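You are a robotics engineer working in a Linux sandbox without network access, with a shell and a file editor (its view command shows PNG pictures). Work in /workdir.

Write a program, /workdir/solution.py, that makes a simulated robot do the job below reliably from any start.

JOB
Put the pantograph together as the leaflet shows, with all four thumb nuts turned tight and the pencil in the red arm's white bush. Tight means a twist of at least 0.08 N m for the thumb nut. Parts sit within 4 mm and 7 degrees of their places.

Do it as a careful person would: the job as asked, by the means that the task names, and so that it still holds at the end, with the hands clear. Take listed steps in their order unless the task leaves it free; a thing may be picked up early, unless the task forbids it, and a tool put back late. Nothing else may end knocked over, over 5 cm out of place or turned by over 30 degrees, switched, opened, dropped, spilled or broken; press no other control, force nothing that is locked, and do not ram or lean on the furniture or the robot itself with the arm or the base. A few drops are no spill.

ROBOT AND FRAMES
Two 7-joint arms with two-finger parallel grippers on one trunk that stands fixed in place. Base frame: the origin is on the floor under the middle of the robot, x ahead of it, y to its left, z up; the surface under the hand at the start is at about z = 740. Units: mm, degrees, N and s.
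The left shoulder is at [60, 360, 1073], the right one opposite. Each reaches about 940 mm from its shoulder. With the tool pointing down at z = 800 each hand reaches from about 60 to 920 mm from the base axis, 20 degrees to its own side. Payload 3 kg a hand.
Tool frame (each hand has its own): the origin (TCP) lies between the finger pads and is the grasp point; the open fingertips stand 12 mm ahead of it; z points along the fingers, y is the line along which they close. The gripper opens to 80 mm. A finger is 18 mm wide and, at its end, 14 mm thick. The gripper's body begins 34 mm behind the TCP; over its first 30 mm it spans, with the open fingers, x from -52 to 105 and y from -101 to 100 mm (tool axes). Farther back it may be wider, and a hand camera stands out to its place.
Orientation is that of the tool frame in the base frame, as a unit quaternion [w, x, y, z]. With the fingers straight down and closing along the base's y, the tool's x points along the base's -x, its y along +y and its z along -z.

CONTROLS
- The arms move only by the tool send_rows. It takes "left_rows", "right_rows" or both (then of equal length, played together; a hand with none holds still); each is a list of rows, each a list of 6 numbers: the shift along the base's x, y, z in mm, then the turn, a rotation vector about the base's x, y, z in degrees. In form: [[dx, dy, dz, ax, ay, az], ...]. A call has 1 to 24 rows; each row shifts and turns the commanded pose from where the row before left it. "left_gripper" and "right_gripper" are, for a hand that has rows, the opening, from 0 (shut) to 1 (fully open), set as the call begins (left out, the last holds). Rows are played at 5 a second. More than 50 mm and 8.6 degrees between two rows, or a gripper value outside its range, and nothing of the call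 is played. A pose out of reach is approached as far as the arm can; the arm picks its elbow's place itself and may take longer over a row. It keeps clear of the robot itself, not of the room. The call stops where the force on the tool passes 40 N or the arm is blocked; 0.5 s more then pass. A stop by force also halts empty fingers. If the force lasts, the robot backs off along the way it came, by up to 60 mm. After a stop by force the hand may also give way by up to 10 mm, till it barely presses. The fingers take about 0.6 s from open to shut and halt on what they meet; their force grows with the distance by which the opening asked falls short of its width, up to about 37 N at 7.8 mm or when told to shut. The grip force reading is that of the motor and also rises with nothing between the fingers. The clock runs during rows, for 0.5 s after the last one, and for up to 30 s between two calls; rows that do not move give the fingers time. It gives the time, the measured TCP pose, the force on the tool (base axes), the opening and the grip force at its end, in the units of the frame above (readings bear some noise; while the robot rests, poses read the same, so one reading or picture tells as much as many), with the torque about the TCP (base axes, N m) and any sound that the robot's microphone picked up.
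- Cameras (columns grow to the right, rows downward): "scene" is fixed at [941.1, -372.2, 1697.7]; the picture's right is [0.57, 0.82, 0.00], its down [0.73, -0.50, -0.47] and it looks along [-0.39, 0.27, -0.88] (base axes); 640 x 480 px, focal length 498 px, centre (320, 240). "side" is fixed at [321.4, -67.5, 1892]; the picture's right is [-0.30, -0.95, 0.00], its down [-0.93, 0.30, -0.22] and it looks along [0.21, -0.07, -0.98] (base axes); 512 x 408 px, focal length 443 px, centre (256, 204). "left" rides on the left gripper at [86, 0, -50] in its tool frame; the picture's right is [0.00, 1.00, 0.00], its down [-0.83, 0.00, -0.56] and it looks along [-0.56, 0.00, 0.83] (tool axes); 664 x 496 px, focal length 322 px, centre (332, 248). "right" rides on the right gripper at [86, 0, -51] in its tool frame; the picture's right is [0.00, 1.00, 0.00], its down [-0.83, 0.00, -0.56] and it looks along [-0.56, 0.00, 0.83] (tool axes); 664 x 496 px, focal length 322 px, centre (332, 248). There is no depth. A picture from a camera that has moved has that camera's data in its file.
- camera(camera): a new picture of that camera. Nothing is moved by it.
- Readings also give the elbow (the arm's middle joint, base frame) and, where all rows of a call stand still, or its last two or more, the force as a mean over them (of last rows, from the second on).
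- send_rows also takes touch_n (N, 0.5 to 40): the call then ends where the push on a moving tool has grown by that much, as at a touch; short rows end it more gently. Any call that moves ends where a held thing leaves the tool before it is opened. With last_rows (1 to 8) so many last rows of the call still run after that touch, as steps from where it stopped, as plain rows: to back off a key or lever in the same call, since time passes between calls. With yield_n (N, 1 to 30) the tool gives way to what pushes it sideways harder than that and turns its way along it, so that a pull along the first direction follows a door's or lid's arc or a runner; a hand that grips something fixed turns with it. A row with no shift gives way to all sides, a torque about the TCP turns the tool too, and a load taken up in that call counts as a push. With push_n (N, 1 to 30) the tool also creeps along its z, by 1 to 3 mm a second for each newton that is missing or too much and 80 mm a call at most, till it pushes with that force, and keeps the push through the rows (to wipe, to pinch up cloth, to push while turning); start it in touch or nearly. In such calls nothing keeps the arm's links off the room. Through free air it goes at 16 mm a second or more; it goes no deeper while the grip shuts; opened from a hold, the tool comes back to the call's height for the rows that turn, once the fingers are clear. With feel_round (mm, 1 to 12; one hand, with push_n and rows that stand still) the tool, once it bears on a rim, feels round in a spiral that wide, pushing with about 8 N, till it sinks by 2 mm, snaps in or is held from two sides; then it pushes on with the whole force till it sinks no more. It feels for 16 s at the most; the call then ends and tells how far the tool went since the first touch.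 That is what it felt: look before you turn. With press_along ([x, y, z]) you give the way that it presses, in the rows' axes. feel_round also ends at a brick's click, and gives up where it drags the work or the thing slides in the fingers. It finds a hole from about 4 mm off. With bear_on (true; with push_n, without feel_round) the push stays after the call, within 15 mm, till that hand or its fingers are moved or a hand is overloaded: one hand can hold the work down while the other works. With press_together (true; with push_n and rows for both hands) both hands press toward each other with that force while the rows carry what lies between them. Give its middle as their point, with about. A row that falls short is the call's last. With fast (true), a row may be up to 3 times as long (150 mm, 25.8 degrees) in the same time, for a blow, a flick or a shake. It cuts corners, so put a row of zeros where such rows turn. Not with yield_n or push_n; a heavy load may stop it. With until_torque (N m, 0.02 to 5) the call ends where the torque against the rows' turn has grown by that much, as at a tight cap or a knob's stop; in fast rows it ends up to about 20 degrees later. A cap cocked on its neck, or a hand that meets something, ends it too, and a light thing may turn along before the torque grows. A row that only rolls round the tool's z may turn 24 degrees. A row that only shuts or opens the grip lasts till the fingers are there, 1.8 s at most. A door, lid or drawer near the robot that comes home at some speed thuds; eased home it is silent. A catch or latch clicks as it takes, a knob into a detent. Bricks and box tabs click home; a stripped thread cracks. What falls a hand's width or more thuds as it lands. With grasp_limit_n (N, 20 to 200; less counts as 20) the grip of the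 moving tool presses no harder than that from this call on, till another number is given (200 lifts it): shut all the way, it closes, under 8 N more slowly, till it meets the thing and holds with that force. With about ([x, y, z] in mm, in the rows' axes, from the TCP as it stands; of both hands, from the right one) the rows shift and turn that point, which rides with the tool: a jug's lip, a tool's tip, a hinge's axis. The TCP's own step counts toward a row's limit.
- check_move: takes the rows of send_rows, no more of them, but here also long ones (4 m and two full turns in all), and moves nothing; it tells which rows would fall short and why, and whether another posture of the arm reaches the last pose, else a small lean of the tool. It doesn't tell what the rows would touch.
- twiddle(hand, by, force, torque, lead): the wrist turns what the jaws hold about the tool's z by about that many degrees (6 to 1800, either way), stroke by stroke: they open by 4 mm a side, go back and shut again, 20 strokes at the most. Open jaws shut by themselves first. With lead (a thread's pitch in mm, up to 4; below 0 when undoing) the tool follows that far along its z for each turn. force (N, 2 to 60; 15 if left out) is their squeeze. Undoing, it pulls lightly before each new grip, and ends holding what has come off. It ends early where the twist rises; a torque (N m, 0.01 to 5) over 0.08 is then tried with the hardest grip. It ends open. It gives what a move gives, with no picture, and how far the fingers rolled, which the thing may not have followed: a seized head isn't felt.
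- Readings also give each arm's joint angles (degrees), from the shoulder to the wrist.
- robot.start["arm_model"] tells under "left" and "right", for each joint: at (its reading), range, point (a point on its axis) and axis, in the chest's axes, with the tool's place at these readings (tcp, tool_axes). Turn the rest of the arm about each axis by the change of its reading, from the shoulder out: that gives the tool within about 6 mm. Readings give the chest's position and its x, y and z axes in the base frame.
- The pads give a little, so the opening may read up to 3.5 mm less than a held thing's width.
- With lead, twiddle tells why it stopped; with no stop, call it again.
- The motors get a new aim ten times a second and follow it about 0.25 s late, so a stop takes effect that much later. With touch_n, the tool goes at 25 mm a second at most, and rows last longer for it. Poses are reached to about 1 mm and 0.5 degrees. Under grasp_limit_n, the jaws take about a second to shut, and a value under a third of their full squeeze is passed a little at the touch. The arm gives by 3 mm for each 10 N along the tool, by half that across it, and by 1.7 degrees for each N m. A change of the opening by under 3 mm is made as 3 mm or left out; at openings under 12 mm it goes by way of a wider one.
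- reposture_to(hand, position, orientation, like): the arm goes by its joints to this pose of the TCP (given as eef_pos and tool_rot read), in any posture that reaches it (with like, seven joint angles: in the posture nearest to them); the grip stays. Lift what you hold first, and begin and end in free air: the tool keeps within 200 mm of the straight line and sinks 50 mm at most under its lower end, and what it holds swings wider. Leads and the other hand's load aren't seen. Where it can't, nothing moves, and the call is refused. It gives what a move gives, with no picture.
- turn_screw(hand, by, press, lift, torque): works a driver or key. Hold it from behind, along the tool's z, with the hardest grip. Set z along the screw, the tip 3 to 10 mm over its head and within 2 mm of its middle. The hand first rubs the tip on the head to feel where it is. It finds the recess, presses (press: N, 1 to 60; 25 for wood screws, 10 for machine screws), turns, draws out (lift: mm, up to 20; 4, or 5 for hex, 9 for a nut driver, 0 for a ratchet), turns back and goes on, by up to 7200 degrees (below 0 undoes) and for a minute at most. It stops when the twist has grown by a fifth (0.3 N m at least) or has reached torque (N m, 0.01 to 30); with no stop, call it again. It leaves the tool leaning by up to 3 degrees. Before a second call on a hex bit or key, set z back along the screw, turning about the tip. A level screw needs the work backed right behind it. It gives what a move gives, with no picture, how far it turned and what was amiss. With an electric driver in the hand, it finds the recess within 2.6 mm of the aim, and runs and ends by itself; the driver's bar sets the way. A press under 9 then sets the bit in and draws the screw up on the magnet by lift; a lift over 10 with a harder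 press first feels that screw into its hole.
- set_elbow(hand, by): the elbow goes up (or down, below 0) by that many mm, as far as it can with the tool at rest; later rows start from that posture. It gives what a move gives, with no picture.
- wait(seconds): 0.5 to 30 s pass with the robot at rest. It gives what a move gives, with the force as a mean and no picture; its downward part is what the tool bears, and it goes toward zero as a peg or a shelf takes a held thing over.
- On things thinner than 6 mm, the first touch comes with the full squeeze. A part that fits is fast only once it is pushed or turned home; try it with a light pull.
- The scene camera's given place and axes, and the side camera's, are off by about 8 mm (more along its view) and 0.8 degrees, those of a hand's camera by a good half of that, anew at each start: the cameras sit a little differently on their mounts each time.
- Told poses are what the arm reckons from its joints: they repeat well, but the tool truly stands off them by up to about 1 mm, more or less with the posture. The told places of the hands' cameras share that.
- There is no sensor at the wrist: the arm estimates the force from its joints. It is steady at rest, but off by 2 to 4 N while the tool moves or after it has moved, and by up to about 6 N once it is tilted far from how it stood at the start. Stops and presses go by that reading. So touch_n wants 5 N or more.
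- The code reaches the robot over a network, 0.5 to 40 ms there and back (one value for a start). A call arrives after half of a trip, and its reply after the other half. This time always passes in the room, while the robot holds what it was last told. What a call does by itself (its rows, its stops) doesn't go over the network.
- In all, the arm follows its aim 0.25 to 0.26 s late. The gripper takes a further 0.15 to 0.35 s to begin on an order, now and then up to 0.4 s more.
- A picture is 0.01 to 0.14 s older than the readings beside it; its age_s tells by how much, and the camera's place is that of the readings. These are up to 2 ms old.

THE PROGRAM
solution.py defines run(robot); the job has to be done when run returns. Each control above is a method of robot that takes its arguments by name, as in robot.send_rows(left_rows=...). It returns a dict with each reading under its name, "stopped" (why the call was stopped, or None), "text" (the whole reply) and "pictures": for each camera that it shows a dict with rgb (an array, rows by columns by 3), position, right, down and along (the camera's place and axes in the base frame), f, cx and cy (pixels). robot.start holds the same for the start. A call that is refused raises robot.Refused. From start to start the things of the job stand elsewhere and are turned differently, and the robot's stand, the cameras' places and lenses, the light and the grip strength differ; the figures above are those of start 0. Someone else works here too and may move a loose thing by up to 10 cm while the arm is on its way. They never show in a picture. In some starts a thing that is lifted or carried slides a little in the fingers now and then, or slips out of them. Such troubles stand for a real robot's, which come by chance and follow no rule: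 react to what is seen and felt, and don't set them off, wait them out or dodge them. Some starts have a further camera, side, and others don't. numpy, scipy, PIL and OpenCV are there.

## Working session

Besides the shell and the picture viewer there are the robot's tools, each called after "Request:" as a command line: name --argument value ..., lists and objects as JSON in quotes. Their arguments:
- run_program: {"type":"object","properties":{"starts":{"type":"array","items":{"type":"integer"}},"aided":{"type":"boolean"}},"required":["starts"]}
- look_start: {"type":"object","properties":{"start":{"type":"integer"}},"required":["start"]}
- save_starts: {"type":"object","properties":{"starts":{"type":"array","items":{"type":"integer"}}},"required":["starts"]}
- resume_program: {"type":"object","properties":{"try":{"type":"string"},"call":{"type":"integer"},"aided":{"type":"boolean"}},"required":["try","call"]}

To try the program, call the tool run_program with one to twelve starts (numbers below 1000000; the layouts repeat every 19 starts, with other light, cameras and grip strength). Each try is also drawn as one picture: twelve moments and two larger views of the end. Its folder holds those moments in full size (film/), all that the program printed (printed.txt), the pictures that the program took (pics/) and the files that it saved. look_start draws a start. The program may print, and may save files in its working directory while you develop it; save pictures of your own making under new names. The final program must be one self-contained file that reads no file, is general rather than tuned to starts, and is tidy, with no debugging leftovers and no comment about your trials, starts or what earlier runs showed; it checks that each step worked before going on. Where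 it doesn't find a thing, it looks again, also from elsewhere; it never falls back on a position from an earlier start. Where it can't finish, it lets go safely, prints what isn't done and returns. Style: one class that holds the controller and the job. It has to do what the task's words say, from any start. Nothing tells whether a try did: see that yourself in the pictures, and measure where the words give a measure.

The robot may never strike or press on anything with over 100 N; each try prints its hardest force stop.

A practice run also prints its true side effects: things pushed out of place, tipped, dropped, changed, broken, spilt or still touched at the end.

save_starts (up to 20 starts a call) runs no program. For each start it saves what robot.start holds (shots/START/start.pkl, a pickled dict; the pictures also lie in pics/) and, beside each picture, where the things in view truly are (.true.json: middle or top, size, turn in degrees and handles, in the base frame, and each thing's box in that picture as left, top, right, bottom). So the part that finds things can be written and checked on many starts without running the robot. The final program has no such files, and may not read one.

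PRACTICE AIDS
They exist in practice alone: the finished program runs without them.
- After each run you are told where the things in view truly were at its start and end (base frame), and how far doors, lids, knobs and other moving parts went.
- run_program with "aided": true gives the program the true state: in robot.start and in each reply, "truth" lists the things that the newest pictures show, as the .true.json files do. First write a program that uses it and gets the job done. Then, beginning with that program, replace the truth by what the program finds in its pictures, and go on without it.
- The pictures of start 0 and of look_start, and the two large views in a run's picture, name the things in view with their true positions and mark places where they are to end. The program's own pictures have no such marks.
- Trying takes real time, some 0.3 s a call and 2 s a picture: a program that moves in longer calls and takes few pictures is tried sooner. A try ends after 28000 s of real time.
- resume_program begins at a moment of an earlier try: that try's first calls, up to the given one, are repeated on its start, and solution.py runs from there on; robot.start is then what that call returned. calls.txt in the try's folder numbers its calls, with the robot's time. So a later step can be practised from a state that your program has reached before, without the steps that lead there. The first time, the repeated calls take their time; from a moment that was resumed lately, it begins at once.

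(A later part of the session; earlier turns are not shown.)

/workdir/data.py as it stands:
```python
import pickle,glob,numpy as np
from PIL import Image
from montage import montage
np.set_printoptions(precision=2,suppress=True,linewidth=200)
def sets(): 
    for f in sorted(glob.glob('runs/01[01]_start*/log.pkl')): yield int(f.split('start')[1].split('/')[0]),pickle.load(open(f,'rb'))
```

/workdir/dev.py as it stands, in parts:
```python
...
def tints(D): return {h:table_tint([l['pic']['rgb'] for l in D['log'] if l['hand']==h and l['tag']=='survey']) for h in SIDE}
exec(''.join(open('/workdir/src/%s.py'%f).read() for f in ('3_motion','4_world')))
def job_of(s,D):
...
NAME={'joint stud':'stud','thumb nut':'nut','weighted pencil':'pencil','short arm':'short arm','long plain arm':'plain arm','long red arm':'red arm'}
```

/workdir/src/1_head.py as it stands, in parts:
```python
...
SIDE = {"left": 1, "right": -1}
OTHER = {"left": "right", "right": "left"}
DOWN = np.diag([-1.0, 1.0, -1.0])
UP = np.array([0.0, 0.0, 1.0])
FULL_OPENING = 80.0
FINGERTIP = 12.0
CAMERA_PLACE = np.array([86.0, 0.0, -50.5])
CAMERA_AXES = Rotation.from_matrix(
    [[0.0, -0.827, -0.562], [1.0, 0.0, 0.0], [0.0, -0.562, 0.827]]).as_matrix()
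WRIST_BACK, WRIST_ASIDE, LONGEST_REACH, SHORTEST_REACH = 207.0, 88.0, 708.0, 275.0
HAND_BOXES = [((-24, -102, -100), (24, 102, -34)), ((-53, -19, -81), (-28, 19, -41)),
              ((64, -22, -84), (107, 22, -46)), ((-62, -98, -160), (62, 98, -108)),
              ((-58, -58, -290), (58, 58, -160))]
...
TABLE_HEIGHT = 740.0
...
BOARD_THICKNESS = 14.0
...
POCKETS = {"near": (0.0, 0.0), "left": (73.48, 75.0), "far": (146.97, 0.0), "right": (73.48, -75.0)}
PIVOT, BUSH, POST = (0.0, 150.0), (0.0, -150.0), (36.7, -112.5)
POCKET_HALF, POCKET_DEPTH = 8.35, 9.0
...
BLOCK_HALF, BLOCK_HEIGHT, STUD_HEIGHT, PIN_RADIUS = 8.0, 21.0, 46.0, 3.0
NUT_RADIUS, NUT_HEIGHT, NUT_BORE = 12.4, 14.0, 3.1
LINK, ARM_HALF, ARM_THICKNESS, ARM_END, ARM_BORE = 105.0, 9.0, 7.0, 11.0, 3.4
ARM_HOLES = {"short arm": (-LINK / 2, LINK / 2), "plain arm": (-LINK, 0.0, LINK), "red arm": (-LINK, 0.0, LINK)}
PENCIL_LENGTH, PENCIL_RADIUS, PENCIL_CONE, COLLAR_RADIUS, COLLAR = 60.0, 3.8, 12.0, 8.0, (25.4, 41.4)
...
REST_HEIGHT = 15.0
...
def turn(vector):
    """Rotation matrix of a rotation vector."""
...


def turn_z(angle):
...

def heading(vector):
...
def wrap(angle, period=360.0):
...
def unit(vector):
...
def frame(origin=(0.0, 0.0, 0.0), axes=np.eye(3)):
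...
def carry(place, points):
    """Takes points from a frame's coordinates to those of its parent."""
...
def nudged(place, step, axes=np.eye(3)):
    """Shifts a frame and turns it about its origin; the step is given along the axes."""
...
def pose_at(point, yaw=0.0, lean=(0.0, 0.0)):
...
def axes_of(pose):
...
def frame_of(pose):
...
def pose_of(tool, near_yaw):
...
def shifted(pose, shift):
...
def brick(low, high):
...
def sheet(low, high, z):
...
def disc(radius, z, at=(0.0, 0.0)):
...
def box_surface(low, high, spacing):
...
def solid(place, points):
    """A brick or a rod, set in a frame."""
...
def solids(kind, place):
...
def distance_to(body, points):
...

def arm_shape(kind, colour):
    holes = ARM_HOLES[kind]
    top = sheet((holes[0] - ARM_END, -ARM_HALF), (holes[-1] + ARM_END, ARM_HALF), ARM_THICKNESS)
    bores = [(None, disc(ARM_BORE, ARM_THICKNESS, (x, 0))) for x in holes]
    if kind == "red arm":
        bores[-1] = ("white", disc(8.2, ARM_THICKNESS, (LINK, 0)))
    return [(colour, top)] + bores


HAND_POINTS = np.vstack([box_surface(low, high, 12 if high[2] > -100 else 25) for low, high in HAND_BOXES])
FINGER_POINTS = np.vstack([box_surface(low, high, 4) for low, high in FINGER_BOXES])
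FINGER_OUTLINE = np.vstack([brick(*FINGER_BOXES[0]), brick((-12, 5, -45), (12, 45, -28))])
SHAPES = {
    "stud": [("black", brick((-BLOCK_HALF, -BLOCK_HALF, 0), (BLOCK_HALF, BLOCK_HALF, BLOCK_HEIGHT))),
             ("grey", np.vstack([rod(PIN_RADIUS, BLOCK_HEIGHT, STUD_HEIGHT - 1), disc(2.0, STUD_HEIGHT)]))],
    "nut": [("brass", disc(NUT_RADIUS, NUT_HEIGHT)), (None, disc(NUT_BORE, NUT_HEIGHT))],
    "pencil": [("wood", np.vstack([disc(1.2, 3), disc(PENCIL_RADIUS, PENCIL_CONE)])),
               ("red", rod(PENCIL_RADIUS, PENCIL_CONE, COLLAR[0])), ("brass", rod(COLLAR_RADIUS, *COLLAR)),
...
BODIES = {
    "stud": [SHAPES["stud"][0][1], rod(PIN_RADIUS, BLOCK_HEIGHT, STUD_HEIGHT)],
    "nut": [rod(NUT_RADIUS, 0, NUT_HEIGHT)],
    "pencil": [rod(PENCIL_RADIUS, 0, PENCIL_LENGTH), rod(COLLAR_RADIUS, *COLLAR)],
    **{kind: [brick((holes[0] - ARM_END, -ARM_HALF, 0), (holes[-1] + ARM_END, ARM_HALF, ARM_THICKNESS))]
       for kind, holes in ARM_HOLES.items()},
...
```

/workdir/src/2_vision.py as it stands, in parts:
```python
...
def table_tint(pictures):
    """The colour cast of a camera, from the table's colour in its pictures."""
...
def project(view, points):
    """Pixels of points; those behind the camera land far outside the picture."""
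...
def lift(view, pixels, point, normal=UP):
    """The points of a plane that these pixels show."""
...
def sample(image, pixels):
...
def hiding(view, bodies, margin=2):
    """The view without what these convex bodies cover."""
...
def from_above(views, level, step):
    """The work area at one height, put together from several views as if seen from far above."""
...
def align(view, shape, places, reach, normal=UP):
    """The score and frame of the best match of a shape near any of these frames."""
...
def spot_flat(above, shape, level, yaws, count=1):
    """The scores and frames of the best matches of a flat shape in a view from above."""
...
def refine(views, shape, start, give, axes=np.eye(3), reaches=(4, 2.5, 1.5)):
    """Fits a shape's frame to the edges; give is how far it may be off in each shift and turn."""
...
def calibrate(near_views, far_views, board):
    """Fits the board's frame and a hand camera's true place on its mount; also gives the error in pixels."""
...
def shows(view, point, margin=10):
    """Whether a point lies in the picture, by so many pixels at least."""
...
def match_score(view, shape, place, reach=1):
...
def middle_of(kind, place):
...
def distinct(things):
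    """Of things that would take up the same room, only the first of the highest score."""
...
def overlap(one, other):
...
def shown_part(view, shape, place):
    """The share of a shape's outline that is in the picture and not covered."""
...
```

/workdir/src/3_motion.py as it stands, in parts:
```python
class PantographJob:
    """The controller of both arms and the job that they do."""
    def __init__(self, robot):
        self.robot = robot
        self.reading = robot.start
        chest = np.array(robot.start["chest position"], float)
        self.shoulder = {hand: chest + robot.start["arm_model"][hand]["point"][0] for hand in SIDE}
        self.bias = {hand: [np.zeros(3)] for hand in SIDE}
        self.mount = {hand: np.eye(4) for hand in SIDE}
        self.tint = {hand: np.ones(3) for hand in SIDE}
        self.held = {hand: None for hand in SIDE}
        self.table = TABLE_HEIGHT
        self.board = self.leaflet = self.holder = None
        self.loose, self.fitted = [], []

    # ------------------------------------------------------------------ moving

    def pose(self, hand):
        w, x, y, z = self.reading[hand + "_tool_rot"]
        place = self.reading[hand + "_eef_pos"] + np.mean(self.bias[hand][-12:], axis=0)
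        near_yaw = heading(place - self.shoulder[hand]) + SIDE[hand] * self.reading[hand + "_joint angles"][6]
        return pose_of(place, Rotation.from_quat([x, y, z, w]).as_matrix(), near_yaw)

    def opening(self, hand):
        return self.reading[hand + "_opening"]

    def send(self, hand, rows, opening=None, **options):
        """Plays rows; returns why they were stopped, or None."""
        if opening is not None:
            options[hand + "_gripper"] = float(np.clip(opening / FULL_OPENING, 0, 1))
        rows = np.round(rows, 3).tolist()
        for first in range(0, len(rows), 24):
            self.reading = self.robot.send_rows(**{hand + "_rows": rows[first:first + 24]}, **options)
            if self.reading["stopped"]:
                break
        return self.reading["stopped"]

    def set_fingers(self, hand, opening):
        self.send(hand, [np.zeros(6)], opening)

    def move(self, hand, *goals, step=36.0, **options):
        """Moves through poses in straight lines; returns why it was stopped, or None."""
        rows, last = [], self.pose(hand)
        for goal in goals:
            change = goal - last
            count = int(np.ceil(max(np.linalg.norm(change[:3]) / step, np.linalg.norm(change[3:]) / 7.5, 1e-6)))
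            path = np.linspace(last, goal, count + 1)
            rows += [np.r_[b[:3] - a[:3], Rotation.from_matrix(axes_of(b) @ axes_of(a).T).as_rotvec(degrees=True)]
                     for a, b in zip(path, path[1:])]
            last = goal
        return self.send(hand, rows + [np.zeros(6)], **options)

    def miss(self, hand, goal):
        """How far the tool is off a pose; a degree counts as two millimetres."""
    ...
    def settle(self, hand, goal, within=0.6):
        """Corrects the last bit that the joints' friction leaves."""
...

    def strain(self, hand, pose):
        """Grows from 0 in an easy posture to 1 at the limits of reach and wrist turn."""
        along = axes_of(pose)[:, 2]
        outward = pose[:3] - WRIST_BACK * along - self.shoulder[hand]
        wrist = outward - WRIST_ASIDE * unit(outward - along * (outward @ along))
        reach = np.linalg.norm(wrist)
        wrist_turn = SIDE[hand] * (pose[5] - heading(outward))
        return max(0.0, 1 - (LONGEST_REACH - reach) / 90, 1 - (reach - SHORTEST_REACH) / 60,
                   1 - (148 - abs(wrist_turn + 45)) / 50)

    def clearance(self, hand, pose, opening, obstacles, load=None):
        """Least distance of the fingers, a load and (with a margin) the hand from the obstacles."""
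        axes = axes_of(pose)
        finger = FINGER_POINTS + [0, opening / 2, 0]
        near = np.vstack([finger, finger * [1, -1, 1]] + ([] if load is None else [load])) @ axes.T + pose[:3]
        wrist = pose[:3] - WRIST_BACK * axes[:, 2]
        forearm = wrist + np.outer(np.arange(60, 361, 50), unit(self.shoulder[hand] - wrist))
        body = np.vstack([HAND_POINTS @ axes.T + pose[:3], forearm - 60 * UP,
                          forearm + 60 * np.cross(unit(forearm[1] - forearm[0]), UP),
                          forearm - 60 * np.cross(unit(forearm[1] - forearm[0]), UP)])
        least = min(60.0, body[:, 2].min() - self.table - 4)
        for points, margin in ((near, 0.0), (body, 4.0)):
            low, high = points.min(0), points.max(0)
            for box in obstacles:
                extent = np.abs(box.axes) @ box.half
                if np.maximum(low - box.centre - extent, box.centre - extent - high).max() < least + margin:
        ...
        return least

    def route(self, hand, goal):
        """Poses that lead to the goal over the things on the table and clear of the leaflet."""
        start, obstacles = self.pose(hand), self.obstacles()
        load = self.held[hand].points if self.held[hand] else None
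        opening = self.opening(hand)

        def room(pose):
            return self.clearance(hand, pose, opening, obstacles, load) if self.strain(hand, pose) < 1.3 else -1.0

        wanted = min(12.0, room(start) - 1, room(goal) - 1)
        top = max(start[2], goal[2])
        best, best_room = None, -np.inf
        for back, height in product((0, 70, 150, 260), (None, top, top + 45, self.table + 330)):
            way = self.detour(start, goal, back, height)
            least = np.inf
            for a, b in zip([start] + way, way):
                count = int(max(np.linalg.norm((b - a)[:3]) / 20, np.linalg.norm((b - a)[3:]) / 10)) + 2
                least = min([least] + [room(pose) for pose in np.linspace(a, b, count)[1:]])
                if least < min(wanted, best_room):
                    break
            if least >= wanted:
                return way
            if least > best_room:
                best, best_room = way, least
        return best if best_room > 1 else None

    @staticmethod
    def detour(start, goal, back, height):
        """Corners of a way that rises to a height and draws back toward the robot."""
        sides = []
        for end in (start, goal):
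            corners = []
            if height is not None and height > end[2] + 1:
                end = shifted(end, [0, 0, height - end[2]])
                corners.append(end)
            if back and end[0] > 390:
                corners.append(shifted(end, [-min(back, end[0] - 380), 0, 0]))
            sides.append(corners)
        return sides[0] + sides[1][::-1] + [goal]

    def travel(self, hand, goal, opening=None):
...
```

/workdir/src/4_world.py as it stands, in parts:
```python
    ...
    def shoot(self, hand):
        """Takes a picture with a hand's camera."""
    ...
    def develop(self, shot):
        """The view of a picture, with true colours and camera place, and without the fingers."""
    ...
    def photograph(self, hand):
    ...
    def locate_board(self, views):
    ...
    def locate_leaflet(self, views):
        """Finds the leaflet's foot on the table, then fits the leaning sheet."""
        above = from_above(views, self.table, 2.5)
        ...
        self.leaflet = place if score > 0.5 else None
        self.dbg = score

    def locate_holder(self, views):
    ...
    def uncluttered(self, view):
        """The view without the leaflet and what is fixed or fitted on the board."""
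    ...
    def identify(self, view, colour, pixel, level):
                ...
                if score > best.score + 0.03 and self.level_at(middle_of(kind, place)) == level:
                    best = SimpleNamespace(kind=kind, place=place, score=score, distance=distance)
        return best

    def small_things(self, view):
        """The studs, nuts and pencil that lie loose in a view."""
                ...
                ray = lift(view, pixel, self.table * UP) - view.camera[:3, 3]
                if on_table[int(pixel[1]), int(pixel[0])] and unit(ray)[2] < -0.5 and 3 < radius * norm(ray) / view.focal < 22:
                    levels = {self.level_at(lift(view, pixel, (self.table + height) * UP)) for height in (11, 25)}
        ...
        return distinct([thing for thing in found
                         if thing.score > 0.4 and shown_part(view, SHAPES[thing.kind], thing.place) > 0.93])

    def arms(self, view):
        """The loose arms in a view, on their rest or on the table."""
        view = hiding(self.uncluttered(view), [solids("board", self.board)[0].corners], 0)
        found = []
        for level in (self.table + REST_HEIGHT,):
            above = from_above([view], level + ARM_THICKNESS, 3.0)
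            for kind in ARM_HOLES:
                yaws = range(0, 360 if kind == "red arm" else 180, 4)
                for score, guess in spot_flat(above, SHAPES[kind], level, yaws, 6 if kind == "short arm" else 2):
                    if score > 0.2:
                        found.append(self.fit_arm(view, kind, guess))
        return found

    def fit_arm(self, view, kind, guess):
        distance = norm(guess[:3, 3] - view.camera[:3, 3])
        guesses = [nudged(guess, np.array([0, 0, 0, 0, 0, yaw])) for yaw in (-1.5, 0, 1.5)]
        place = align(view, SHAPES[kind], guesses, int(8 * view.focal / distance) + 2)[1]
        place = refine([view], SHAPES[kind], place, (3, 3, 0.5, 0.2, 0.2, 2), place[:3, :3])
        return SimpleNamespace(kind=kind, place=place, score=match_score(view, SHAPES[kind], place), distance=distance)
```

View /workdir/view/m.png

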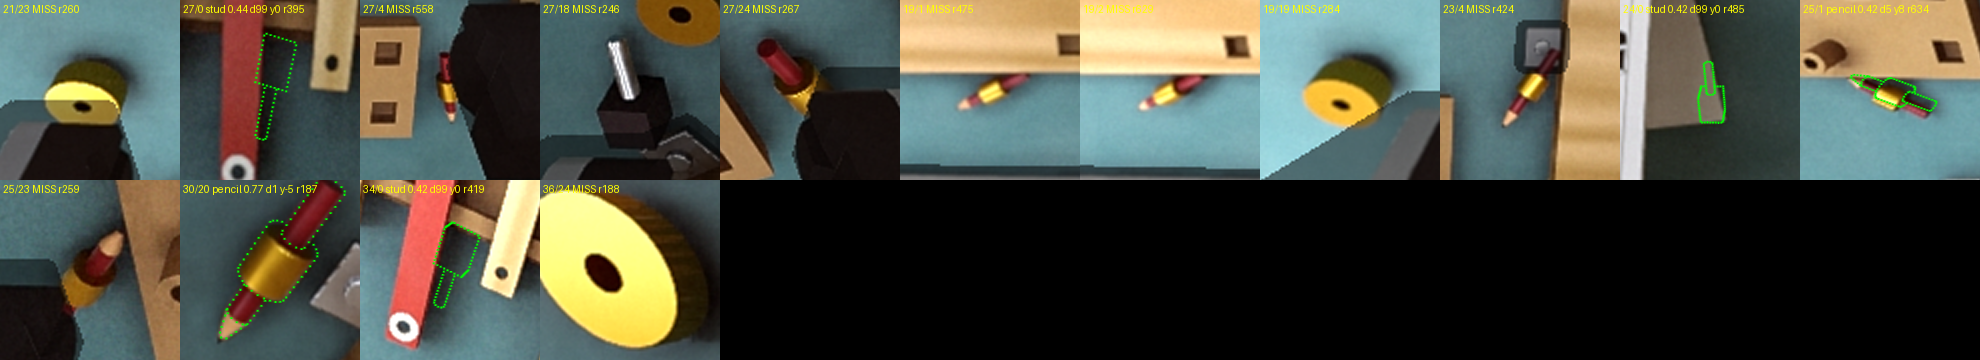

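```bash
cd /workdir && sed -i 's|3 < radius \* norm(ray) / view.focal < 22|3 < radius * norm(ray) / view.focal < 30|; s|if thing.score > 0.4 and shown_part|if thing.score > LEAST_SCORE[thing.kind] and shown_part|' src/4_world.py && cat >> src/1_head.py <<'E'
LEAST_SCORE = {"stud": 0.5, "nut": 0.55, "pencil": 0.43, "short arm": 0.55, "plain arm": 0.55, "red arm": 0.5}
E
cat > t5.py <<'E'
from dev import *
S=dict(sets()); SC=pickle.load(open('scen.pkl','rb')); ims=[]; lab=[]; R=[]
for s,D in S.items():
    j=job_of(s,D); j.leaflet,j.holder=SC[s]; T=[t for t in D['things'] if 'arm' in NAME.get(t['name'],'')]; tt=0;n=0
    for i,l in enumerate(D['log']):
        if l['tag']=='board' or l['hand']=='right' or i in(1,8,9): continue
        v=j.develop(l['shot']); t0=time.time(); F=j.arms(v); tt+=time.time()-t0; n+=1; o=[]
        for f in F:
            c=carry(f.place,[0,0,3.5]); d=[norm((c-t['centre'])[:2]) if NAME[t['name']]==f.kind else 99 for t in T]; k=int(np.argmin(d)); t=T[k]
            sp=shown_part(v,SHAPES[f.kind],f.place)
            R.append((f.kind,d[k]<5,l['tag'],d[k],abs(wrap(heading(f.place[:3,0])-t['yaw'],180)),f.score,sp,f.place[2,3]))
            if f.score>.45: o.append('%s%s%.2f/%.1f'%(f.kind[0],'+' if d[k]<5 else '-',f.score,sp))
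        if s in (21,27,20,34): print(s,i,' '.join(o))
print(tt/n)
for k in ARM_HOLES:
    for tag in('survey','close'):
      for ok in (True,False):
        a=np.array([r[3:] for r in R if r[0]==k and r[1]==ok and r[2]==tag and r[6]>.6]); 
        if len(a): print(k,tag,ok,len(a),'d',np.percentile(a[:,0],[50,100]),'yaw',np.percentile(a[:,1],[50,100]),'score',np.percentile(a[:,2],[0,5,50,95,100]),'z',np.percentile(a[:,4],[5,50,95]))
E
python t5.py
```

```text
21 0 s+0.76/1.0 s-0.71/1.0 s+0.72/1.0 s-0.72/1.0 s-0.60/1.0 p+0.77/1.0 p-0.46/1.0 r+0.85/1.0
21 2 s-0.72/1.0 s+0.70/1.0 s+0.69/1.0 s-0.56/1.0 s-0.57/1.0 p+0.68/0.9 r+0.79/1.0
21 10 s-0.73/1.0 s+0.81/1.0 s+0.86/1.0 s-0.69/0.8 p+0.73/0.9 p-0.49/0.9 r+0.82/0.9 r-0.57/0.8
21 11 s+0.88/1.0 s+0.78/1.0 s-0.62/0.9 s-0.59/1.0 s-0.51/0.7 p-0.79/0.7 p-0.53/1.0 r+0.82/0.9 r-0.53/0.8
21 12 s+0.82/1.0 s-0.74/1.0 s+0.77/1.0 s-0.69/0.8 p+0.75/0.9 p-0.50/1.0 r+0.87/0.9 r-0.60/0.8
27 0 s-0.83/0.7 s+0.81/0.4 s-0.57/0.7 s+0.86/0.3 s-0.78/0.3 p+0.83/0.4 r+0.84/0.4
27 2 s+0.80/1.0 s-0.78/1.0 s-0.70/1.0 s+0.83/1.0 s-0.57/1.0 s-0.57/1.0 p+0.80/1.0 p-0.61/1.0 r+0.84/1.0 r-0.45/1.0
27 10 s-0.80/1.0 s+0.88/1.0 s+0.88/1.0 s-0.68/0.8 s-0.61/1.0 p+0.79/0.9 p-0.78/0.7 r+0.81/0.9
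27 11 s+0.89/1.0 s+0.80/1.0 s-0.50/0.7 s-0.60/1.0 s-0.53/0.8 p-0.80/0.7 r+0.80/0.9 r-0.47/1.0
27 12 s+0.83/1.0 s+0.86/1.0 s-0.51/0.8 s-0.69/0.8 s-0.62/1.0 p-0.76/0.7 p-0.51/1.0 r+0.83/0.9 r-0.46/1.0
20 0 s+0.88/0.6 s-0.77/0.7 s-0.65/0.9 s+0.75/0.5 p+0.77/0.4 p-0.89/0.4 r+0.90/0.6 r-0.49/1.0
20 2 s+0.88/1.0 s-0.74/1.0 s+0.82/1.0 s-0.70/1.0 s-0.60/1.0 s-0.59/1.0 p+0.77/1.0 p-0.64/1.0 r+0.91/1.0 r-0.52/1.0
20 10 s+0.93/1.0 s-0.77/1.0 s+0.83/1.0 s-0.61/1.0 s-0.68/0.7 p+0.78/0.8 p-0.83/0.7 r+0.85/0.9 r-0.46/1.0
20 11 s+0.94/1.0 s+0.84/1.0 s-0.60/1.0 s-0.54/0.7 s-0.49/1.0 s-0.67/0.6 p-0.56/1.0 p-0.84/0.7 r+0.86/0.9 r-0.46/1.0
20 12 s+0.81/1.0 s+0.87/1.0 s-0.82/1.0 s-0.60/1.0 s-0.49/0.8 p+0.81/0.8 p-0.73/0.7 r+0.92/0.9 r-0.48/1.0
34 0 s+0.85/1.0 s-0.83/1.0 s-0.72/0.7 s+0.84/0.7 s-0.61/1.0 p+0.84/0.8 p-0.51/1.0 r+0.80/0.7 r-0.64/0.8
34 2 s+0.89/1.0 s-0.85/1.0 s+0.86/1.0 s-0.85/1.0 s-0.49/1.0 s-0.58/1.0 p+0.90/1.0 p-0.53/1.0 r+0.86/1.0 r-0.50/1.0
34 10 s+0.93/1.0 s-0.81/1.0 s+0.78/1.0 s-0.63/0.8 s-0.60/1.0 p+0.81/0.9 p-0.55/1.0 r+0.80/0.9
34 11 s+0.82/1.0 s+0.94/1.0 s-0.51/0.8 s-0.53/0.7 p-0.56/1.0 p-0.49/0.9 r+0.82/0.9 r-0.52/0.8
34 12 s+0.85/1.0 s+0.87/1.0 s-0.71/0.9 s-0.51/0.8 p+0.74/0.8 p-0.51/1.0 r+0.87/0.9 r-0.51/0.8
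1.7503302097320557
short arm survey True 31 d [1.09 2.42] yaw [0.32 0.61] score [0.62 0.67 0.82 0.88 0.89] z [754.23 755.06 755.53]
short arm survey False 87 d [68.29 99.  ] yaw [ 0.35 63.92] score [0.12 0.22 0.6  0.84 0.87] z [754.23 755.05 755.41]
short arm close True 70 d [1.   2.75] yaw [0.34 0.55] score [0.77 0.78 0.84 0.93 0.94] z [754.29 755.07 755.73]
short arm close False 139 d [67.39 70.5 ] yaw [0.4  5.93] score [0.24 0.32 0.54 0.78 0.82] z [754.46 755.37 755.87]
plain arm survey True 16 d [1.08 1.83] yaw [0.31 0.51] score [0.65 0.67 0.8  0.89 0.9 ] z [754.88 755.28 755.59]
plain arm survey False 20 d [94.29 99.  ] yaw [0.32 0.55] score [0.39 0.42 0.52 0.64 0.64] z [754.65 755.15 755.43]
plain arm close True 21 d [1.22 2.  ] yaw [0.34 0.54] score [0.67 0.69 0.76 0.81 0.81] z [754.78 755.62 755.96]
plain arm close False 49 d [69.65 99.  ] yaw [0.35 0.54] score [0.45 0.47 0.55 0.83 0.84] z [754.38 755.06 755.55]
red arm survey True 15 d [1.12 1.7 ] yaw [0.34 0.53] score [0.77 0.79 0.85 0.9  0.91] z [754.81 755.26 755.51]
red arm survey False 19 d [88.75 99.  ] yaw [0.3  0.92] score [0.34 0.36 0.46 0.63 0.64] z [754.41 755.19 755.59]
red arm close True 35 d [1.12 1.89] yaw [0.35 0.53] score [0.79 0.8  0.84 0.89 0.92] z [754.76 755.57 756.07]
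red arm close False 35 d [99. 99.] yaw [0.34 0.57] score [0.34 0.42 0.48 0.62 0.64] z [754.51 755.44 755.96]
```

```bash
cd /workdir && python - <<'E'
p='/workdir/src/1_head.py'; s=open(p).read()
a=s.index('def arm_shape('); b=s.index('HAND_POINTS =')
s=s[:a]+'''def arm_shape(kind, colour):
    """An arm's top face, its two ends, and its holes or bush."""
    holes = ARM_HOLES[kind]
    half = holes[-1] + ARM_END
    ends = [(None, sheet((x - 0.01, 1 - ARM_HALF), (x + 0.01, ARM_HALF - 1), ARM_THICKNESS)) for x in (-half, half)]
    bores = [(None, disc(ARM_BORE, ARM_THICKNESS, (x, 0))) for x in holes]
    if kind == "red arm":
        bores[-1] = ("white", disc(BUSH_RADIUS, ARM_THICKNESS, (LINK, 0)))
    return [(colour, sheet((-half, -ARM_HALF), (half, ARM_HALF), ARM_THICKNESS))] + ends + bores


'''+s[b:]
s=s.replace("LINK, ARM_HALF, ARM_THICKNESS, ARM_END, ARM_BORE = 105.0, 9.0, 7.0, 11.0, 3.4","LINK, ARM_HALF, ARM_THICKNESS, ARM_END, ARM_BORE, BUSH_RADIUS = 105.0, 9.0, 7.0, 11.0, 3.4, 8.2")
open(p,'w').write(s)
p='/workdir/src/4_world.py'; s=open(p).read()
a=s.index('    def arms(')
s=s[:a]+'''    def arms(self, view):
        """The loose arms in a view, on their rest or on the table."""
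        clean = hiding(self.uncluttered(view), [solids("board", self.board)[0].corners], 0)
        level = self.table + REST_HEIGHT
        above = from_above([clean], level + ARM_THICKNESS, 3.0)
        found = []
        for kind in ARM_HOLES:
            yaws = range(0, 360 if kind == "red arm" else 180, 4)
            found += [self.fit_arm(view, kind, guess) for score, guess in
                      spot_flat(above, SHAPES[kind][:1] + SHAPES[kind][3:], level, yaws, 6 if kind == "short arm" else 2) if score > 0.25]
        return found

    def fit_arm(self, view, kind, guess):
        """The arm that lies near a frame, with the score of its worst matching part."""
        shape, distance = SHAPES[kind], norm(guess[:3, 3] - view.camera[:3, 3])
        top = project(view, guess[:3, 3] + ARM_THICKNESS * UP)
        guesses = [frame(lift(view, top, (level + ARM_THICKNESS) * UP) - ARM_THICKNESS * UP, turn_z(heading(guess[:3, 0]) + yaw))
                   for level, yaw in product((self.table, self.table + REST_HEIGHT), (-1.5, 0, 1.5))]
        place = align(view, shape, guesses, int(10 * view.focal / distance) + 2)[1]
        place = refine([view], shape, place, (3, 3, 0.5, 0.2, 0.2, 2), place[:3, :3])
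        parts = [match_score(view, [part], place) for part in shape if shown_part(view, [part], place) > 0.9]
        score = min(match_score(view, shape, place), min(parts, default=0) + 0.2)
        return SimpleNamespace(kind=kind, place=place, score=score, distance=distance)
'''
open(p,'w').write(s)
s=open('t5.py').read()
s=s.replace("r[6]>.6]","r[6]>(.93 if tag=='survey' else .6)]").replace("if s in (21,27,20,34)","if s in (27,)")
open('t5.py','w').write(s)
E
python t5.py
```

```text
27 0 s-0.86/0.7 s+0.85/0.4 s-0.64/0.6 s+0.87/0.4 s-0.85/0.4 p+0.85/0.4 r+0.84/0.4
27 2 s+0.84/1.0 s+0.84/1.0 p+0.83/1.0 p-0.60/1.0 r+0.82/1.0
27 10 s+0.89/1.0 s+0.89/1.0 p+0.81/0.8 p-0.81/0.7 r+0.82/0.8
27 11 s+0.90/1.0 s+0.83/1.0 p-0.82/0.7 r+0.82/0.8
27 12 s+0.86/1.0 s+0.88/1.0 p-0.80/0.7 r+0.83/0.8
2.0466801166534423
short arm survey True 29 d [1.1  2.46] yaw [0.3  0.56] score [0.68 0.74 0.84 0.9  0.9 ] z [754.57 755.19 755.68]
short arm survey False 66 d [68.11 99.  ] yaw [ 0.35 46.89] score [-0.25 -0.19  0.02  0.2   0.61] z [740.22 755.   755.41]
short arm close True 70 d [1.06 2.75] yaw [0.32 0.62] score [0.81 0.82 0.87 0.93 0.95] z [754.29 755.12 755.95]
short arm close False 138 d [67.42 90.57] yaw [0.4  5.12] score [0.05 0.06 0.13 0.25 0.4 ] z [754.44 755.38 755.88]
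plain arm survey True 12 d [1.12 1.85] yaw [0.28 0.52] score [0.79 0.8  0.83 0.9  0.91] z [754.92 755.45 755.69]
plain arm survey False 15 d [88.14 99.  ] yaw [0.38 0.54] score [-0.12 -0.02  0.23  0.63  0.64] z [754.66 755.33 755.51]
plain arm close True 21 d [1.22 2.  ] yaw [0.34 0.54] score [0.68 0.7  0.79 0.83 0.83] z [754.8  755.65 755.95]
plain arm close False 49 d [69.66 99.  ] yaw [0.35 0.55] score [0.1  0.19 0.22 0.85 0.87] z [754.39 755.06 755.65]
red arm survey True 13 d [1.11 1.73] yaw [0.35 0.53] score [0.77 0.78 0.84 0.89 0.89] z [754.86 755.45 755.68]
red arm survey False 12 d [87.49 99.  ] yaw [0.36 0.92] score [0.04 0.06 0.2  0.38 0.41] z [740.5  755.22 755.49]
red arm close True 35 d [1.11 1.88] yaw [0.36 0.53] score [0.79 0.81 0.84 0.89 0.92] z [754.75 755.56 756.07]
red arm close False 35 d [99. 99.] yaw [0.34 0.58] score [0.16 0.19 0.21 0.68 0.69] z [754.51 755.41 755.9 ]
```

```bash
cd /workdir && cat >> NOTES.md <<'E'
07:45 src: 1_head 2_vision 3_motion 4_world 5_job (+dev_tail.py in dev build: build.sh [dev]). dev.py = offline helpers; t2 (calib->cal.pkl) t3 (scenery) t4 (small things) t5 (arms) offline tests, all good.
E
python - <<'E'
p='/workdir/src/4_world.py'; s=open(p).read()
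s=s.replace("        self.dbg = score\n","")
s=s.replace('''level, yaws, 6 if kind == "short arm" else 2) if score > 0.25]
        return found
''','''level, yaws, 6 if kind == "short arm" else 2) if score > 0.25]
        return distinct([thing for thing in found
                         if thing.score > LEAST_SCORE[thing.kind] and shown_part(view, SHAPES[thing.kind], thing.place) > 0.93])
''')
s=s.replace('''        parts = [match_score(view, [part], place) for part in shape if shown_part(view, [part], place) > 0.9]
        score = min(match_score(view, shape, place), min(parts, default=0) + 0.2)
        return SimpleNamespace(kind=kind, place=place, score=score, distance=distance)
''','''        return SimpleNamespace(kind=kind, place=place, score=strict_score(view, shape, place))

    def take_stock(self, view, found):
        """Brings the list of loose things up to date with those found in a view."""
        def gone(thing):
            middle = middle_of(thing.kind, thing.place)
            return shows(view, middle) and sample(view.maps["table"] * view.seen, project(view, middle[None]))[0] > 0.8

        self.loose = found + [old for old in self.loose if not gone(old) and not any(overlap(old, new) for new in found)]

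    def viewpoint(self, hand, target, distance, lean, yaw=0.0):
        """A safe pose with the camera aimed at a target, or as near to that as the arm gets."""
        axes = turn_z(yaw) @ turn([0, lean, 0]) @ DOWN
        ideal = pose_of(frame(target - axes @ (CAMERA_PLACE + distance * CAMERA_AXES[:, 2]), axes), yaw)
        easy, obstacles = np.array([470.0, SIDE[hand] * 250.0, ideal[2] + 60]), self.obstacles()
        for share in np.linspace(0, 1, 16):
            pose = shifted(ideal, share * (easy - ideal[:3]))
            if self.strain(hand, pose) < 0.7 and self.clearance(hand, pose, FULL_OPENING, obstacles) > 25:
                break
        return pose

    def survey(self):
        """Finds the scenery and the loose things, and calibrates the hand cameras on the board."""
        shots = {hand: [] for hand in SIDE}
        for poses in SURVEY_POSES:
            for hand, pose in poses:
                self.travel(hand, pose, FULL_OPENING)
                shots[hand].append(self.shoot(hand))
            self.tint = {hand: table_tint([shot.picture["rgb"] for shot in shots[hand]]) for hand in SIDE}
            views = [self.develop(shot) for shot in shots["left"] + shots["right"]]
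            self.locate_board(views)
            if self.board is not None:
                self.locate_leaflet(views)
            if self.leaflet is not None:
                break
        require(self.leaflet is not None, "the board or the leaflet was not found")
        for hand in SIDE:
            self.calibrate_camera(hand, shots[hand])
        views = {hand: [self.develop(shot) for shot in shots[hand]] for hand in SIDE}
        self.locate_leaflet(views["left"] + views["right"])
        self.locate_holder(views["left"] + views["right"])
        for view in views["left"] + views["right"]:
            self.take_stock(view, self.small_things(view))
        for view in views["left"]:
            self.take_stock(view, self.arms(view))

    def calibrate_camera(self, hand, far_shots):
        for distance in (220, 250, 280):
            views = []
            for lean, yaw in ((0, 0), (5, -50), (28, 0), (5, 45)):
                self.travel(hand, self.viewpoint(hand, carry(self.board, (35, 0, 0)), distance, lean, SIDE[hand] * yaw))
                views.append(self.photograph(hand))
            board, mount, error = calibrate(views, [self.develop(shot) for shot in far_shots], self.board)
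            if error < 0.5:
                self.board, self.mount[hand], self.table = board, mount, board[2, 3] - BOARD_THICKNESS
                return
        raise RuntimeError(f"the {hand} camera could not be calibrated")

    def search(self, kind):
        """Looks over the table, first around the place where something was last missed, until it finds this kind."""
        spots = [np.array([x, y, self.table]) for x, y in product((330, 560, 790), (-450, -230, 0, 230, 450))]
        near = self.missed if self.missed is not None else self.board[:3, 3] + [0, 300 if kind in ARM_HOLES else -200, 0]
        spots = [np.r_[near[:2], self.table]] + sorted(spots, key=lambda spot: norm(spot - near))
        for (lean, yaw), spot in product(((25, 0), (10, -50), (10, 50)), spots):
            hand = "left" if spot[1] > 0 else "right"
            self.travel(hand, self.viewpoint(hand, spot, 300, lean, yaw), FULL_OPENING)
            view = self.photograph(hand)
            self.take_stock(view, self.arms(view) if kind in ARM_HOLES else self.small_things(view))
            if any(thing.kind == kind for thing in self.loose):
                return
        raise LookupError(f"no {kind} was found")

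    def inspect(self, hand, thing):
        """Looks at a thing from close above; gives the things seen."""
        view = self.photograph(hand)
        if thing.kind in ARM_HOLES:
            found = [arm for arm in [self.fit_arm(view, thing.kind, thing.place)] if arm.score > LEAST_SCORE[thing.kind]]
        else:
            found = self.small_things(view)
        self.loose = [other for other in self.loose if other is not thing]
        self.take_stock(view, found)
        if not any(overlap(thing, new) for new in found):
            self.missed = thing.place[:3, 3]
        return found

    def measure_grip(self, hand, view):
        """Finds how the held thing sits in the fingers now."""
        held, axes = self.held[hand], view.tool[:3, :3]
        shape, matches = SHAPES[held.kind], []
        for slips in ([(0, 0)], product(range(-6, 13, 3), range(-36, 37, 6))):
            guesses = [view.tool @ nudged(np.eye(4), np.array([0, 0, drop, 0, pitch, 0])) @ held.grip for drop, pitch in slips]
            place = align(view, shape, guesses, (4, 16), axes[:, 2])[1]
            place = refine([view], shape, place, (1.5, 0.7, 1, 0.4, 1.5, 0.5), axes)
            matches.append((strict_score(view, shape, place), place))
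            if matches[0][0] > 0.5:
                break
        score, place = max(matches, key=lambda match: match[0])
        require(score > 0.25, f"the {held.kind} is not seen in the fingers")
        held.grip = inv(view.tool) @ place

    def sight_board(self, hand, view):
        """The board's frame as this camera sees it from here."""
        held = self.held[hand]
        bodies = solids(held.kind, view.tool @ held.grip) if held else []
        bodies += solids("fittings", self.board) + [body for thing in self.fitted for body in solids(thing.kind, thing.place)]
        return refine([hiding(view, [body.corners for body in bodies])], SHAPES["board"], self.board,
                      (0.3, 0.3, 0.15, 0.02, 0.02, 0.05), reaches=(6, 3, 2))
''')
s=s.replace("best = SimpleNamespace(kind=kind, place=place, score=score, distance=distance)","best = SimpleNamespace(kind=kind, place=place, score=score)")
open(p,'w').write(s)

p='/workdir/src/2_vision.py'; s=open(p).read()
s+='''

def strict_score(view, shape, place):
    """The match of a shape, held down by its worst matching part that is in sight."""
    parts = [match_score(view, [part], place) for part in shape if shown_part(view, [part], place) > 0.9]
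    return min(match_score(view, shape, place), min(parts, default=1) + 0.2)
'''
open(p,'w').write(s)

p='/workdir/src/1_head.py'; s=open(p).read()
s=s.replace('"short arm": 0.55, "plain arm": 0.55, "red arm": 0.5}','"short arm": 0.6, "plain arm": 0.6, "red arm": 0.55}')
s=s.replace("708.0, 275.0","708.0, 247.0")
s+='''SURVEY_POSES = [[(hand, pose_at([x, SIDE[hand] * y, TABLE_HEIGHT + 345], 0, (0, lean))) for hand, x, y, lean in poses] for poses in (
    [("right", 660, 360, 0), ("right", 510, 330, 20), ("left", 560, 60, 12), ("left", 660, 360, 0), ("left", 510, 330, 20)],
    [("left", 680, 150, 20), ("left", 420, 150, 10), ("right", 680, 150, 20), ("right", 420, 150, 10)])]
HOVER = 70.0
STAGING = [(-66.0, -92.0), (-66.0, -45.0), (-66.0, -140.0)]


def require(condition, trouble):
    if not condition:
        raise RuntimeError(trouble)
'''
open(p,'w').write(s)

p='/workdir/src/3_motion.py'; s=open(p).read()
a=s.index('    def pose(self'); b=s.index('    def opening(')
s=s[:a]+'''    def pose(self, hand):
        w, x, y, z = self.reading[hand + "_tool_rot"]
        point = self.reading[hand + "_eef_pos"] + np.mean(self.bias[hand][-12:], axis=0)
        near_yaw = heading(point - self.shoulder[hand]) + SIDE[hand] * self.reading[hand + "_joint angles"][6]
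        return pose_of(frame(point, Rotation.from_quat([x, y, z, w]).as_matrix()), near_yaw)

    def pose_for(self, hand, tool):
        """The pose of a tool frame, with the yaw that lies in the wrist's range."""
        return pose_of(tool, heading(tool[:3, 3] - self.shoulder[hand]) - 45 * SIDE[hand])

'''+s[b:]
s=s.replace("self.loose, self.fitted = [], []","self.loose, self.fitted = [], []\n        self.missed = None\n        self.failed_grips = []")
s=s.replace('''            if self.reading["stopped"]:
                break
        return self.reading["stopped"]
''','''            if self.reading["stopped"]:
                break
        self.check_hold(hand)
        return self.reading["stopped"]

    def check_hold(self, hand):
        """Notices when the fingers have lost what they held."""
        held = self.held[hand]
        if held and self.opening(hand) < max(2.0, held.width / 2):
            self.held[hand], self.missed = None, self.pose(hand)[:3]
            raise RuntimeError(f"the {held.kind} slipped out of the fingers")
''')
a=s.index('    def strain(self'); b=s.index('    def clearance(')
s=s[:a]+'''    def strain(self, hand, pose):
        """Grows from 0 in an easy posture to 1 at the limits of reach and wrist turn."""
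        along = axes_of(pose)[:, 2]
        outward = pose[:3] - WRIST_BACK * along - self.shoulder[hand]
        reach = norm(outward - WRIST_ASIDE * unit(outward - along * (outward @ along)))
        cramp = 1 - (norm(outward) - SHORTEST_REACH) / 90
        wrist_turn = abs(SIDE[hand] * (pose[5] - heading(outward)) + 45) + 50 * max(cramp, 0)
        return max(0.0, 1 - (LONGEST_REACH - reach) / 90, cramp, 1 - (148 - wrist_turn) / 50)

'''+s[b:]
s=s.replace("least = min(60.0, body[:, 2].min() - self.table - 4)","least = min(60.0, body[:, 2].min() - self.table - 4, near[:, 2].min() - self.table)")
a=s.index('    def route(self')
s=s[:a]+'''    def route(self, hand, goal):
        """Poses that lead to the goal over the things on the table and clear of the leaflet and the other hand."""
        start, held = self.pose(hand), self.held[hand]
        obstacles = self.obstacles() + self.hand_solids(OTHER[hand])
        load = carry(held.grip, LOAD_POINTS[held.kind]) if held else None

        def room(pose):
            return self.clearance(hand, pose, self.opening(hand), obstacles, load) if self.strain(hand, pose) < 1.3 else -9.0

        wanted = min(12.0, room(start) - 1, room(goal) - 1)
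        top = max(start[2], goal[2])
        best, best_room = None, min(1.0, wanted)
        for back, height in product((0, 70, 150, 260), (top, top + 45, self.table + 330)):
            way = self.detour(start, goal, back, height)
            least = np.inf
            for a, b in zip([start] + way, way):
                count = int(max(norm((b - a)[:3]) / 20, norm((b - a)[3:]) / 10)) + 2
                least = min([least] + [room(pose) for pose in np.linspace(a, b, count)[1:]])
                if least < min(wanted, best_room):
                    break
            if least >= wanted:
                return way
            if least > best_room:
                best, best_room = way, least
        require(best is not None, f"the {hand} hand found no clear way")
        return best

    @staticmethod
    def detour(start, goal, back, height):
        """Corners of a way that rises to a height and draws back toward the robot."""
        sides = []
        for end in (start, goal):
            corners = []
            if height > end[2] + 5:
                end = shifted(end, [0, 0, height - end[2]])
                corners.append(end)
            if back and end[0] > 390:
                corners.append(shifted(end, [-min(back, end[0] - 380), 0, 0]))
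            sides.append(corners)
        return sides[0] + sides[1][::-1] + [goal]

    def hand_solids(self, hand):
        tool = frame_of(self.pose(hand))
        return [solid(tool, brick(*box)) for box in HAND_BOXES + [((-10, -60, -34), (10, 60, FINGERTIP))]]

    def travel(self, hand, goal, opening=None):
        """Goes to a pose in free air, once the other hand has made room if it is idle."""
        other = OTHER[hand]
        if self.leaflet is not None and not self.held[hand] and not self.held[other]:
            self.park(other)
        self.go(hand, goal, opening)

    def go(self, hand, goal, opening=None):
        require(not self.move(hand, *self.route(hand, goal), opening=opening), f"the {hand} hand was stopped on its way")
        if abs(self.reading[hand + "_joint angles"][2]) > 35 and self.strain(hand, goal) < 0.5:
            self.reading = self.robot.set_elbow(hand=hand, by=200)
        require(self.settle(hand, goal, within=2.0), f"the {hand} hand did not get to its goal")

    def park(self, hand):
        parked = pose_at([380, SIDE[hand] * 500, self.table + 240])
        if self.miss(hand, parked) > 10:
            self.go(hand, parked)

    def rise(self, hand, height):
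        self.move(hand, shifted(self.pose(hand), height * UP), step=15)

    def lower(self, hand, goal, step):
        """Goes down gently until it touches something; gives the height left to the goal."""
        self.move(hand, goal, step=step, touch_n=6)
        return self.pose(hand)[2] - goal[2]
'''
s=s.replace("np.linalg.norm","norm")
open(p,'w').write(s)
p='/workdir/src/1_head.py'; s=open(p).read()
s=s.replace('LEAST_SCORE =','''LOAD_POINTS = {kind: np.vstack([box_surface(body.min(0), body.max(0), 8) for body in BODIES[kind]])
               for kind in ("stud", "nut", "pencil", *ARM_HOLES)}
LEAST_SCORE =''')
open(p,'w').write(s)
E
cat > src/5_job.py <<'E'

    # ------------------------------------------------------------------ planning

    @staticmethod
    def holds(thing):
        """The ways to hold a thing: the TCP in its frame, the tool's yaws, its width, what the hold is good for, a cost."""
        around = np.arange(0, 360, 15)
        if thing.kind in ARM_HOLES:
            yaw = heading(thing.place[:3, 0])
            spots = (0,) if thing.kind == "short arm" else (0, -LINK / 2, LINK / 2)
            return [((x, 0, z), [yaw + flip], 2 * ARM_HALF, "fit", abs(x) / 15 + (z > 10) * 3)
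                    for x, z, flip in product(spots, (7.5, 13.3), (0, 180))]
        if thing.kind == "nut":
            return [((0, 0, 15), around, 2 * NUT_RADIUS, "fit", 0), ((0, 0, 20), around, 2 * NUT_RADIUS, "move", 2)]
        if thing.place[2, 2] > 0.7:
            faces = heading(thing.place[:3, 0]) + np.arange(0, 360, 90)
            return [((0, 0, 24), faces, 2 * BLOCK_HALF, "fit", 0), ((0, 0, 28), faces, 2 * BLOCK_HALF, "fit", 2),
                    ((0, 0, 36), around, 2 * PIN_RADIUS, "move", 0)]
        yaw = heading(thing.place[:3, 2])
        thick, length, thin = (np.mean(COLLAR), PENCIL_LENGTH, [(53, PENCIL_RADIUS), (14, PENCIL_RADIUS)]) \
            if thing.kind == "pencil" else (BLOCK_HEIGHT / 2, STUD_HEIGHT, [(36, PIN_RADIUS)])
        return ([((5.7, 0, thick), [yaw], 16, "upend", 0), ((5.7, 0, thick), [yaw + 180], 16, "move", 0)]
                + [((5.7, 0, z), [yaw + flip], 2 * radius, "move", 2) for (z, radius), flip in product(thin, (0, 180))]
                + [((5.7, y, length / 2), [yaw + side], length, "move", 4 + abs(y) / 2)
                   for y, side in product((0, -4.5, 4.5), (90, -90))])

    def awkwardness(self, hand, pose, opening, obstacles, sweep=0):
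        """The cost of working at a pose and turning clockwise from it; infinite where that can't be done."""
        poses = [pose - [0, 0, 0, 0, 0, angle] for angle in range(0, sweep + 1, 15)]
        strain = max(self.strain(hand, pose) for pose in poses + [shifted(pose, HOVER * UP)])
        if strain > 1:
            return np.inf
        room = min(self.clearance(hand, pose, opening, obstacles) for pose in poses)
        return np.inf if room < 0.6 else 4 * strain ** 2 + 6 / min(room, 12)

    def choose_seat(self, hand, grip, width, goal, obstacles, near=None):
        """The cost and the frame of the goal's seat that suits this grip best."""
        choices = [(np.inf, None)]
        for seat in goal.seats:
            pose = self.pose_for(hand, seat @ inv(grip))
            cost = self.awkwardness(hand, shifted(pose, goal.drop * UP), width + 10, obstacles, goal.sweep)
            choices.append((cost + (0 if near is None else abs(pose[5] - near[5]) / 90), seat))
        return min(choices, key=lambda choice: choice[0])

    def staging(self, kind, attitude, obstacles):
        """The goal of setting a thing down on the blank paper, to take it up again better."""
        lowest = min(body.corners[:, 2].min() for body in solids(kind, frame(axes=attitude)))
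        for spot in STAGING:
            middle = carry(self.board, (*spot, 0.5))
            if all(distance_to(body, middle[None] + 12 * UP)[0] > 30 for body in obstacles if norm(body.half) < 150):
                break
        yaws = range(0, 360, 15)
        if attitude[2, 2] < 0.7:
            yaws = np.arange(-75, 76, 15) - heading(attitude[:, 2])
        seats = [frame(axes=turn_z(yaw) @ attitude) for yaw in yaws]
        seats = [frame(np.r_[(middle - middle_of(kind, seat))[:2], middle[2] - lowest]) @ seat for seat in seats]
        return SimpleNamespace(seats=seats, entry=0.0, drop=0.0, sweep=0)

    def plan_grasp(self, thing, goal, limit):
        """The cheapest way under a limit to take a thing up, straight for its goal or by way of the paper."""
        obstacles = self.obstacles(thing)
        staging = self.staging(thing.kind, thing.place[:3, :3], obstacles)
        staged = norm((middle_of(thing.kind, staging.seats[0]) - middle_of(thing.kind, thing.place))[:2]) < 25
        best = None
        for lean, hand, (spot, yaws, width, use, cost) in product((0, -15, 15, -28, 28), SIDE, self.holds(thing)):
            use, cost, onward = use if lean == 0 else "move", cost + abs(lean) / 10, None
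            point = carry(thing.place, spot) + (9.5 * np.sin(np.radians(abs(lean))) - FINGERTIP * (1 - np.cos(np.radians(lean)))) * UP
            for yaw, gap in product(yaws, (5.5, 2.5)):
                tool = frame(point, turn_z(yaw) @ turn([0, lean, 0]) @ DOWN)
                pose = self.pose_for(hand, tool)
                total = cost + 6 / gap + min(self.miss(hand, shifted(pose, HOVER * UP)) / 40, 1.5) + abs(pose[5]) / 300
                total += 8 * sum(tried == hand and norm(pose - other) < 25 for tried, other in self.failed_grips)
                if total + (onward[0] if onward else 12 * (use == "move")) >= limit:
                    continue
                total += self.awkwardness(hand, pose, width + 2 * gap, obstacles)
                if total < limit and onward is None:
                    grip = inv(tool) @ thing.place
                    onward = (0 if use == "upend" else np.inf, use)
                    if use == "fit":
                        onward = (self.choose_seat(hand, grip, width, goal, obstacles)[0], use)
                    if onward[0] > 12:
                        detour = 12 + 20 * staged + self.choose_seat(hand, grip, width, staging, obstacles)[0]
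                        onward = min(onward, (detour, "move"))
                if total < limit and total + onward[0] < limit:
                    limit = total + onward[0]
                    best = SimpleNamespace(thing=thing, hand=hand, pose=pose, width=width, opening=width + 2 * gap,
                                           use=onward[1], cost=limit)
        return best

    # ------------------------------------------------------------------ handling

    def approach(self, kind, goal):
        """Brings a hand over a thing of this kind, freshly seen from there; gives the plan to take it."""
        fresh, looked = [], None
        for _ in range(10):
            if not any(thing.kind == kind for thing in self.loose):
                self.search(kind)
            plan = None
            for thing in self.loose:
                if thing.kind == kind:
                    plan = self.plan_grasp(thing, goal, plan.cost if plan else 100) or plan
            if plan is None:
                self.loose = [thing for thing in self.loose if thing.kind != kind]
                raise RuntimeError(f"no {kind} can be gripped")
            hover = shifted(plan.pose, HOVER * UP)
            if looked == plan.hand and any(thing is plan.thing for thing in fresh) and self.miss(plan.hand, hover) < 20:
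                return plan
            self.failed_grips.append((plan.hand, plan.pose))
            self.travel(plan.hand, hover, plan.opening)
            self.failed_grips.pop()
            fresh, looked = self.inspect(plan.hand, plan.thing), plan.hand
        raise RuntimeError(f"no {kind} was seen clearly")

    def grasp(self, plan):
        """Takes a thing up and lifts it."""
        hand, thing = plan.hand, plan.thing
        self.failed_grips.append((hand, plan.pose))
        top = max(body.corners[:, 2].max() for body in solids(thing.kind, thing.place))
        above = shifted(plan.pose, (top + FINGERTIP + 8 - plan.pose[2]) * UP)
        self.move(hand, above, step=15, opening=plan.opening)
        require(self.settle(hand, above), f"the {hand} hand does not reach the {thing.kind}")
        require(self.lower(hand, plan.pose, 2.5) < 3, f"the fingers met something beside the {thing.kind}")
        self.settle(hand, plan.pose, within=1.2)
        self.close_on(hand, thing.kind, thing.place, plan.width)
        self.loose = [other for other in self.loose if other is not thing]
        self.failed_grips.pop()
        self.rise(hand, HOVER)

    def close_on(self, hand, kind, place, width):
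        self.set_fingers(hand, 0)
        require(max(2.0, width - 4) < self.opening(hand) < width + 2, f"the fingers did not close on the {kind}")
        tool = frame_of(self.pose(hand))
        grip = inv(tool) @ place
        squared = Rotation.align_vectors([[0, 1, 0]], [self.flat_side(kind, grip, width)])[0].as_matrix()
        grip = frame(axes=squared) @ grip
        grip[1, 3] -= middle_of(kind, grip)[1]
        self.held[hand] = SimpleNamespace(kind=kind, grip=grip, width=width)

    @staticmethod
    def flat_side(kind, grip, width):
        """The direction in a held thing that the pads turn onto their closing line."""
        along = grip[:3, 2]
        if width > 40:
            return along * np.sign(along[1])
        if kind in ("nut", "pencil") or width < 10:
            return unit([0, 1, 0] - along * along[1])
        side = grip[:3, np.abs(grip[1, :3]).argmax()]
        return side * np.sign(side[1])

    def release(self, hand):
        held, self.held[hand] = self.held[hand], None
        self.set_fingers(hand, held.width + 9)

    def upend(self, giver):
        """Hands a thing that lay on its side to the other hand, which holds it upright; gives that hand."""
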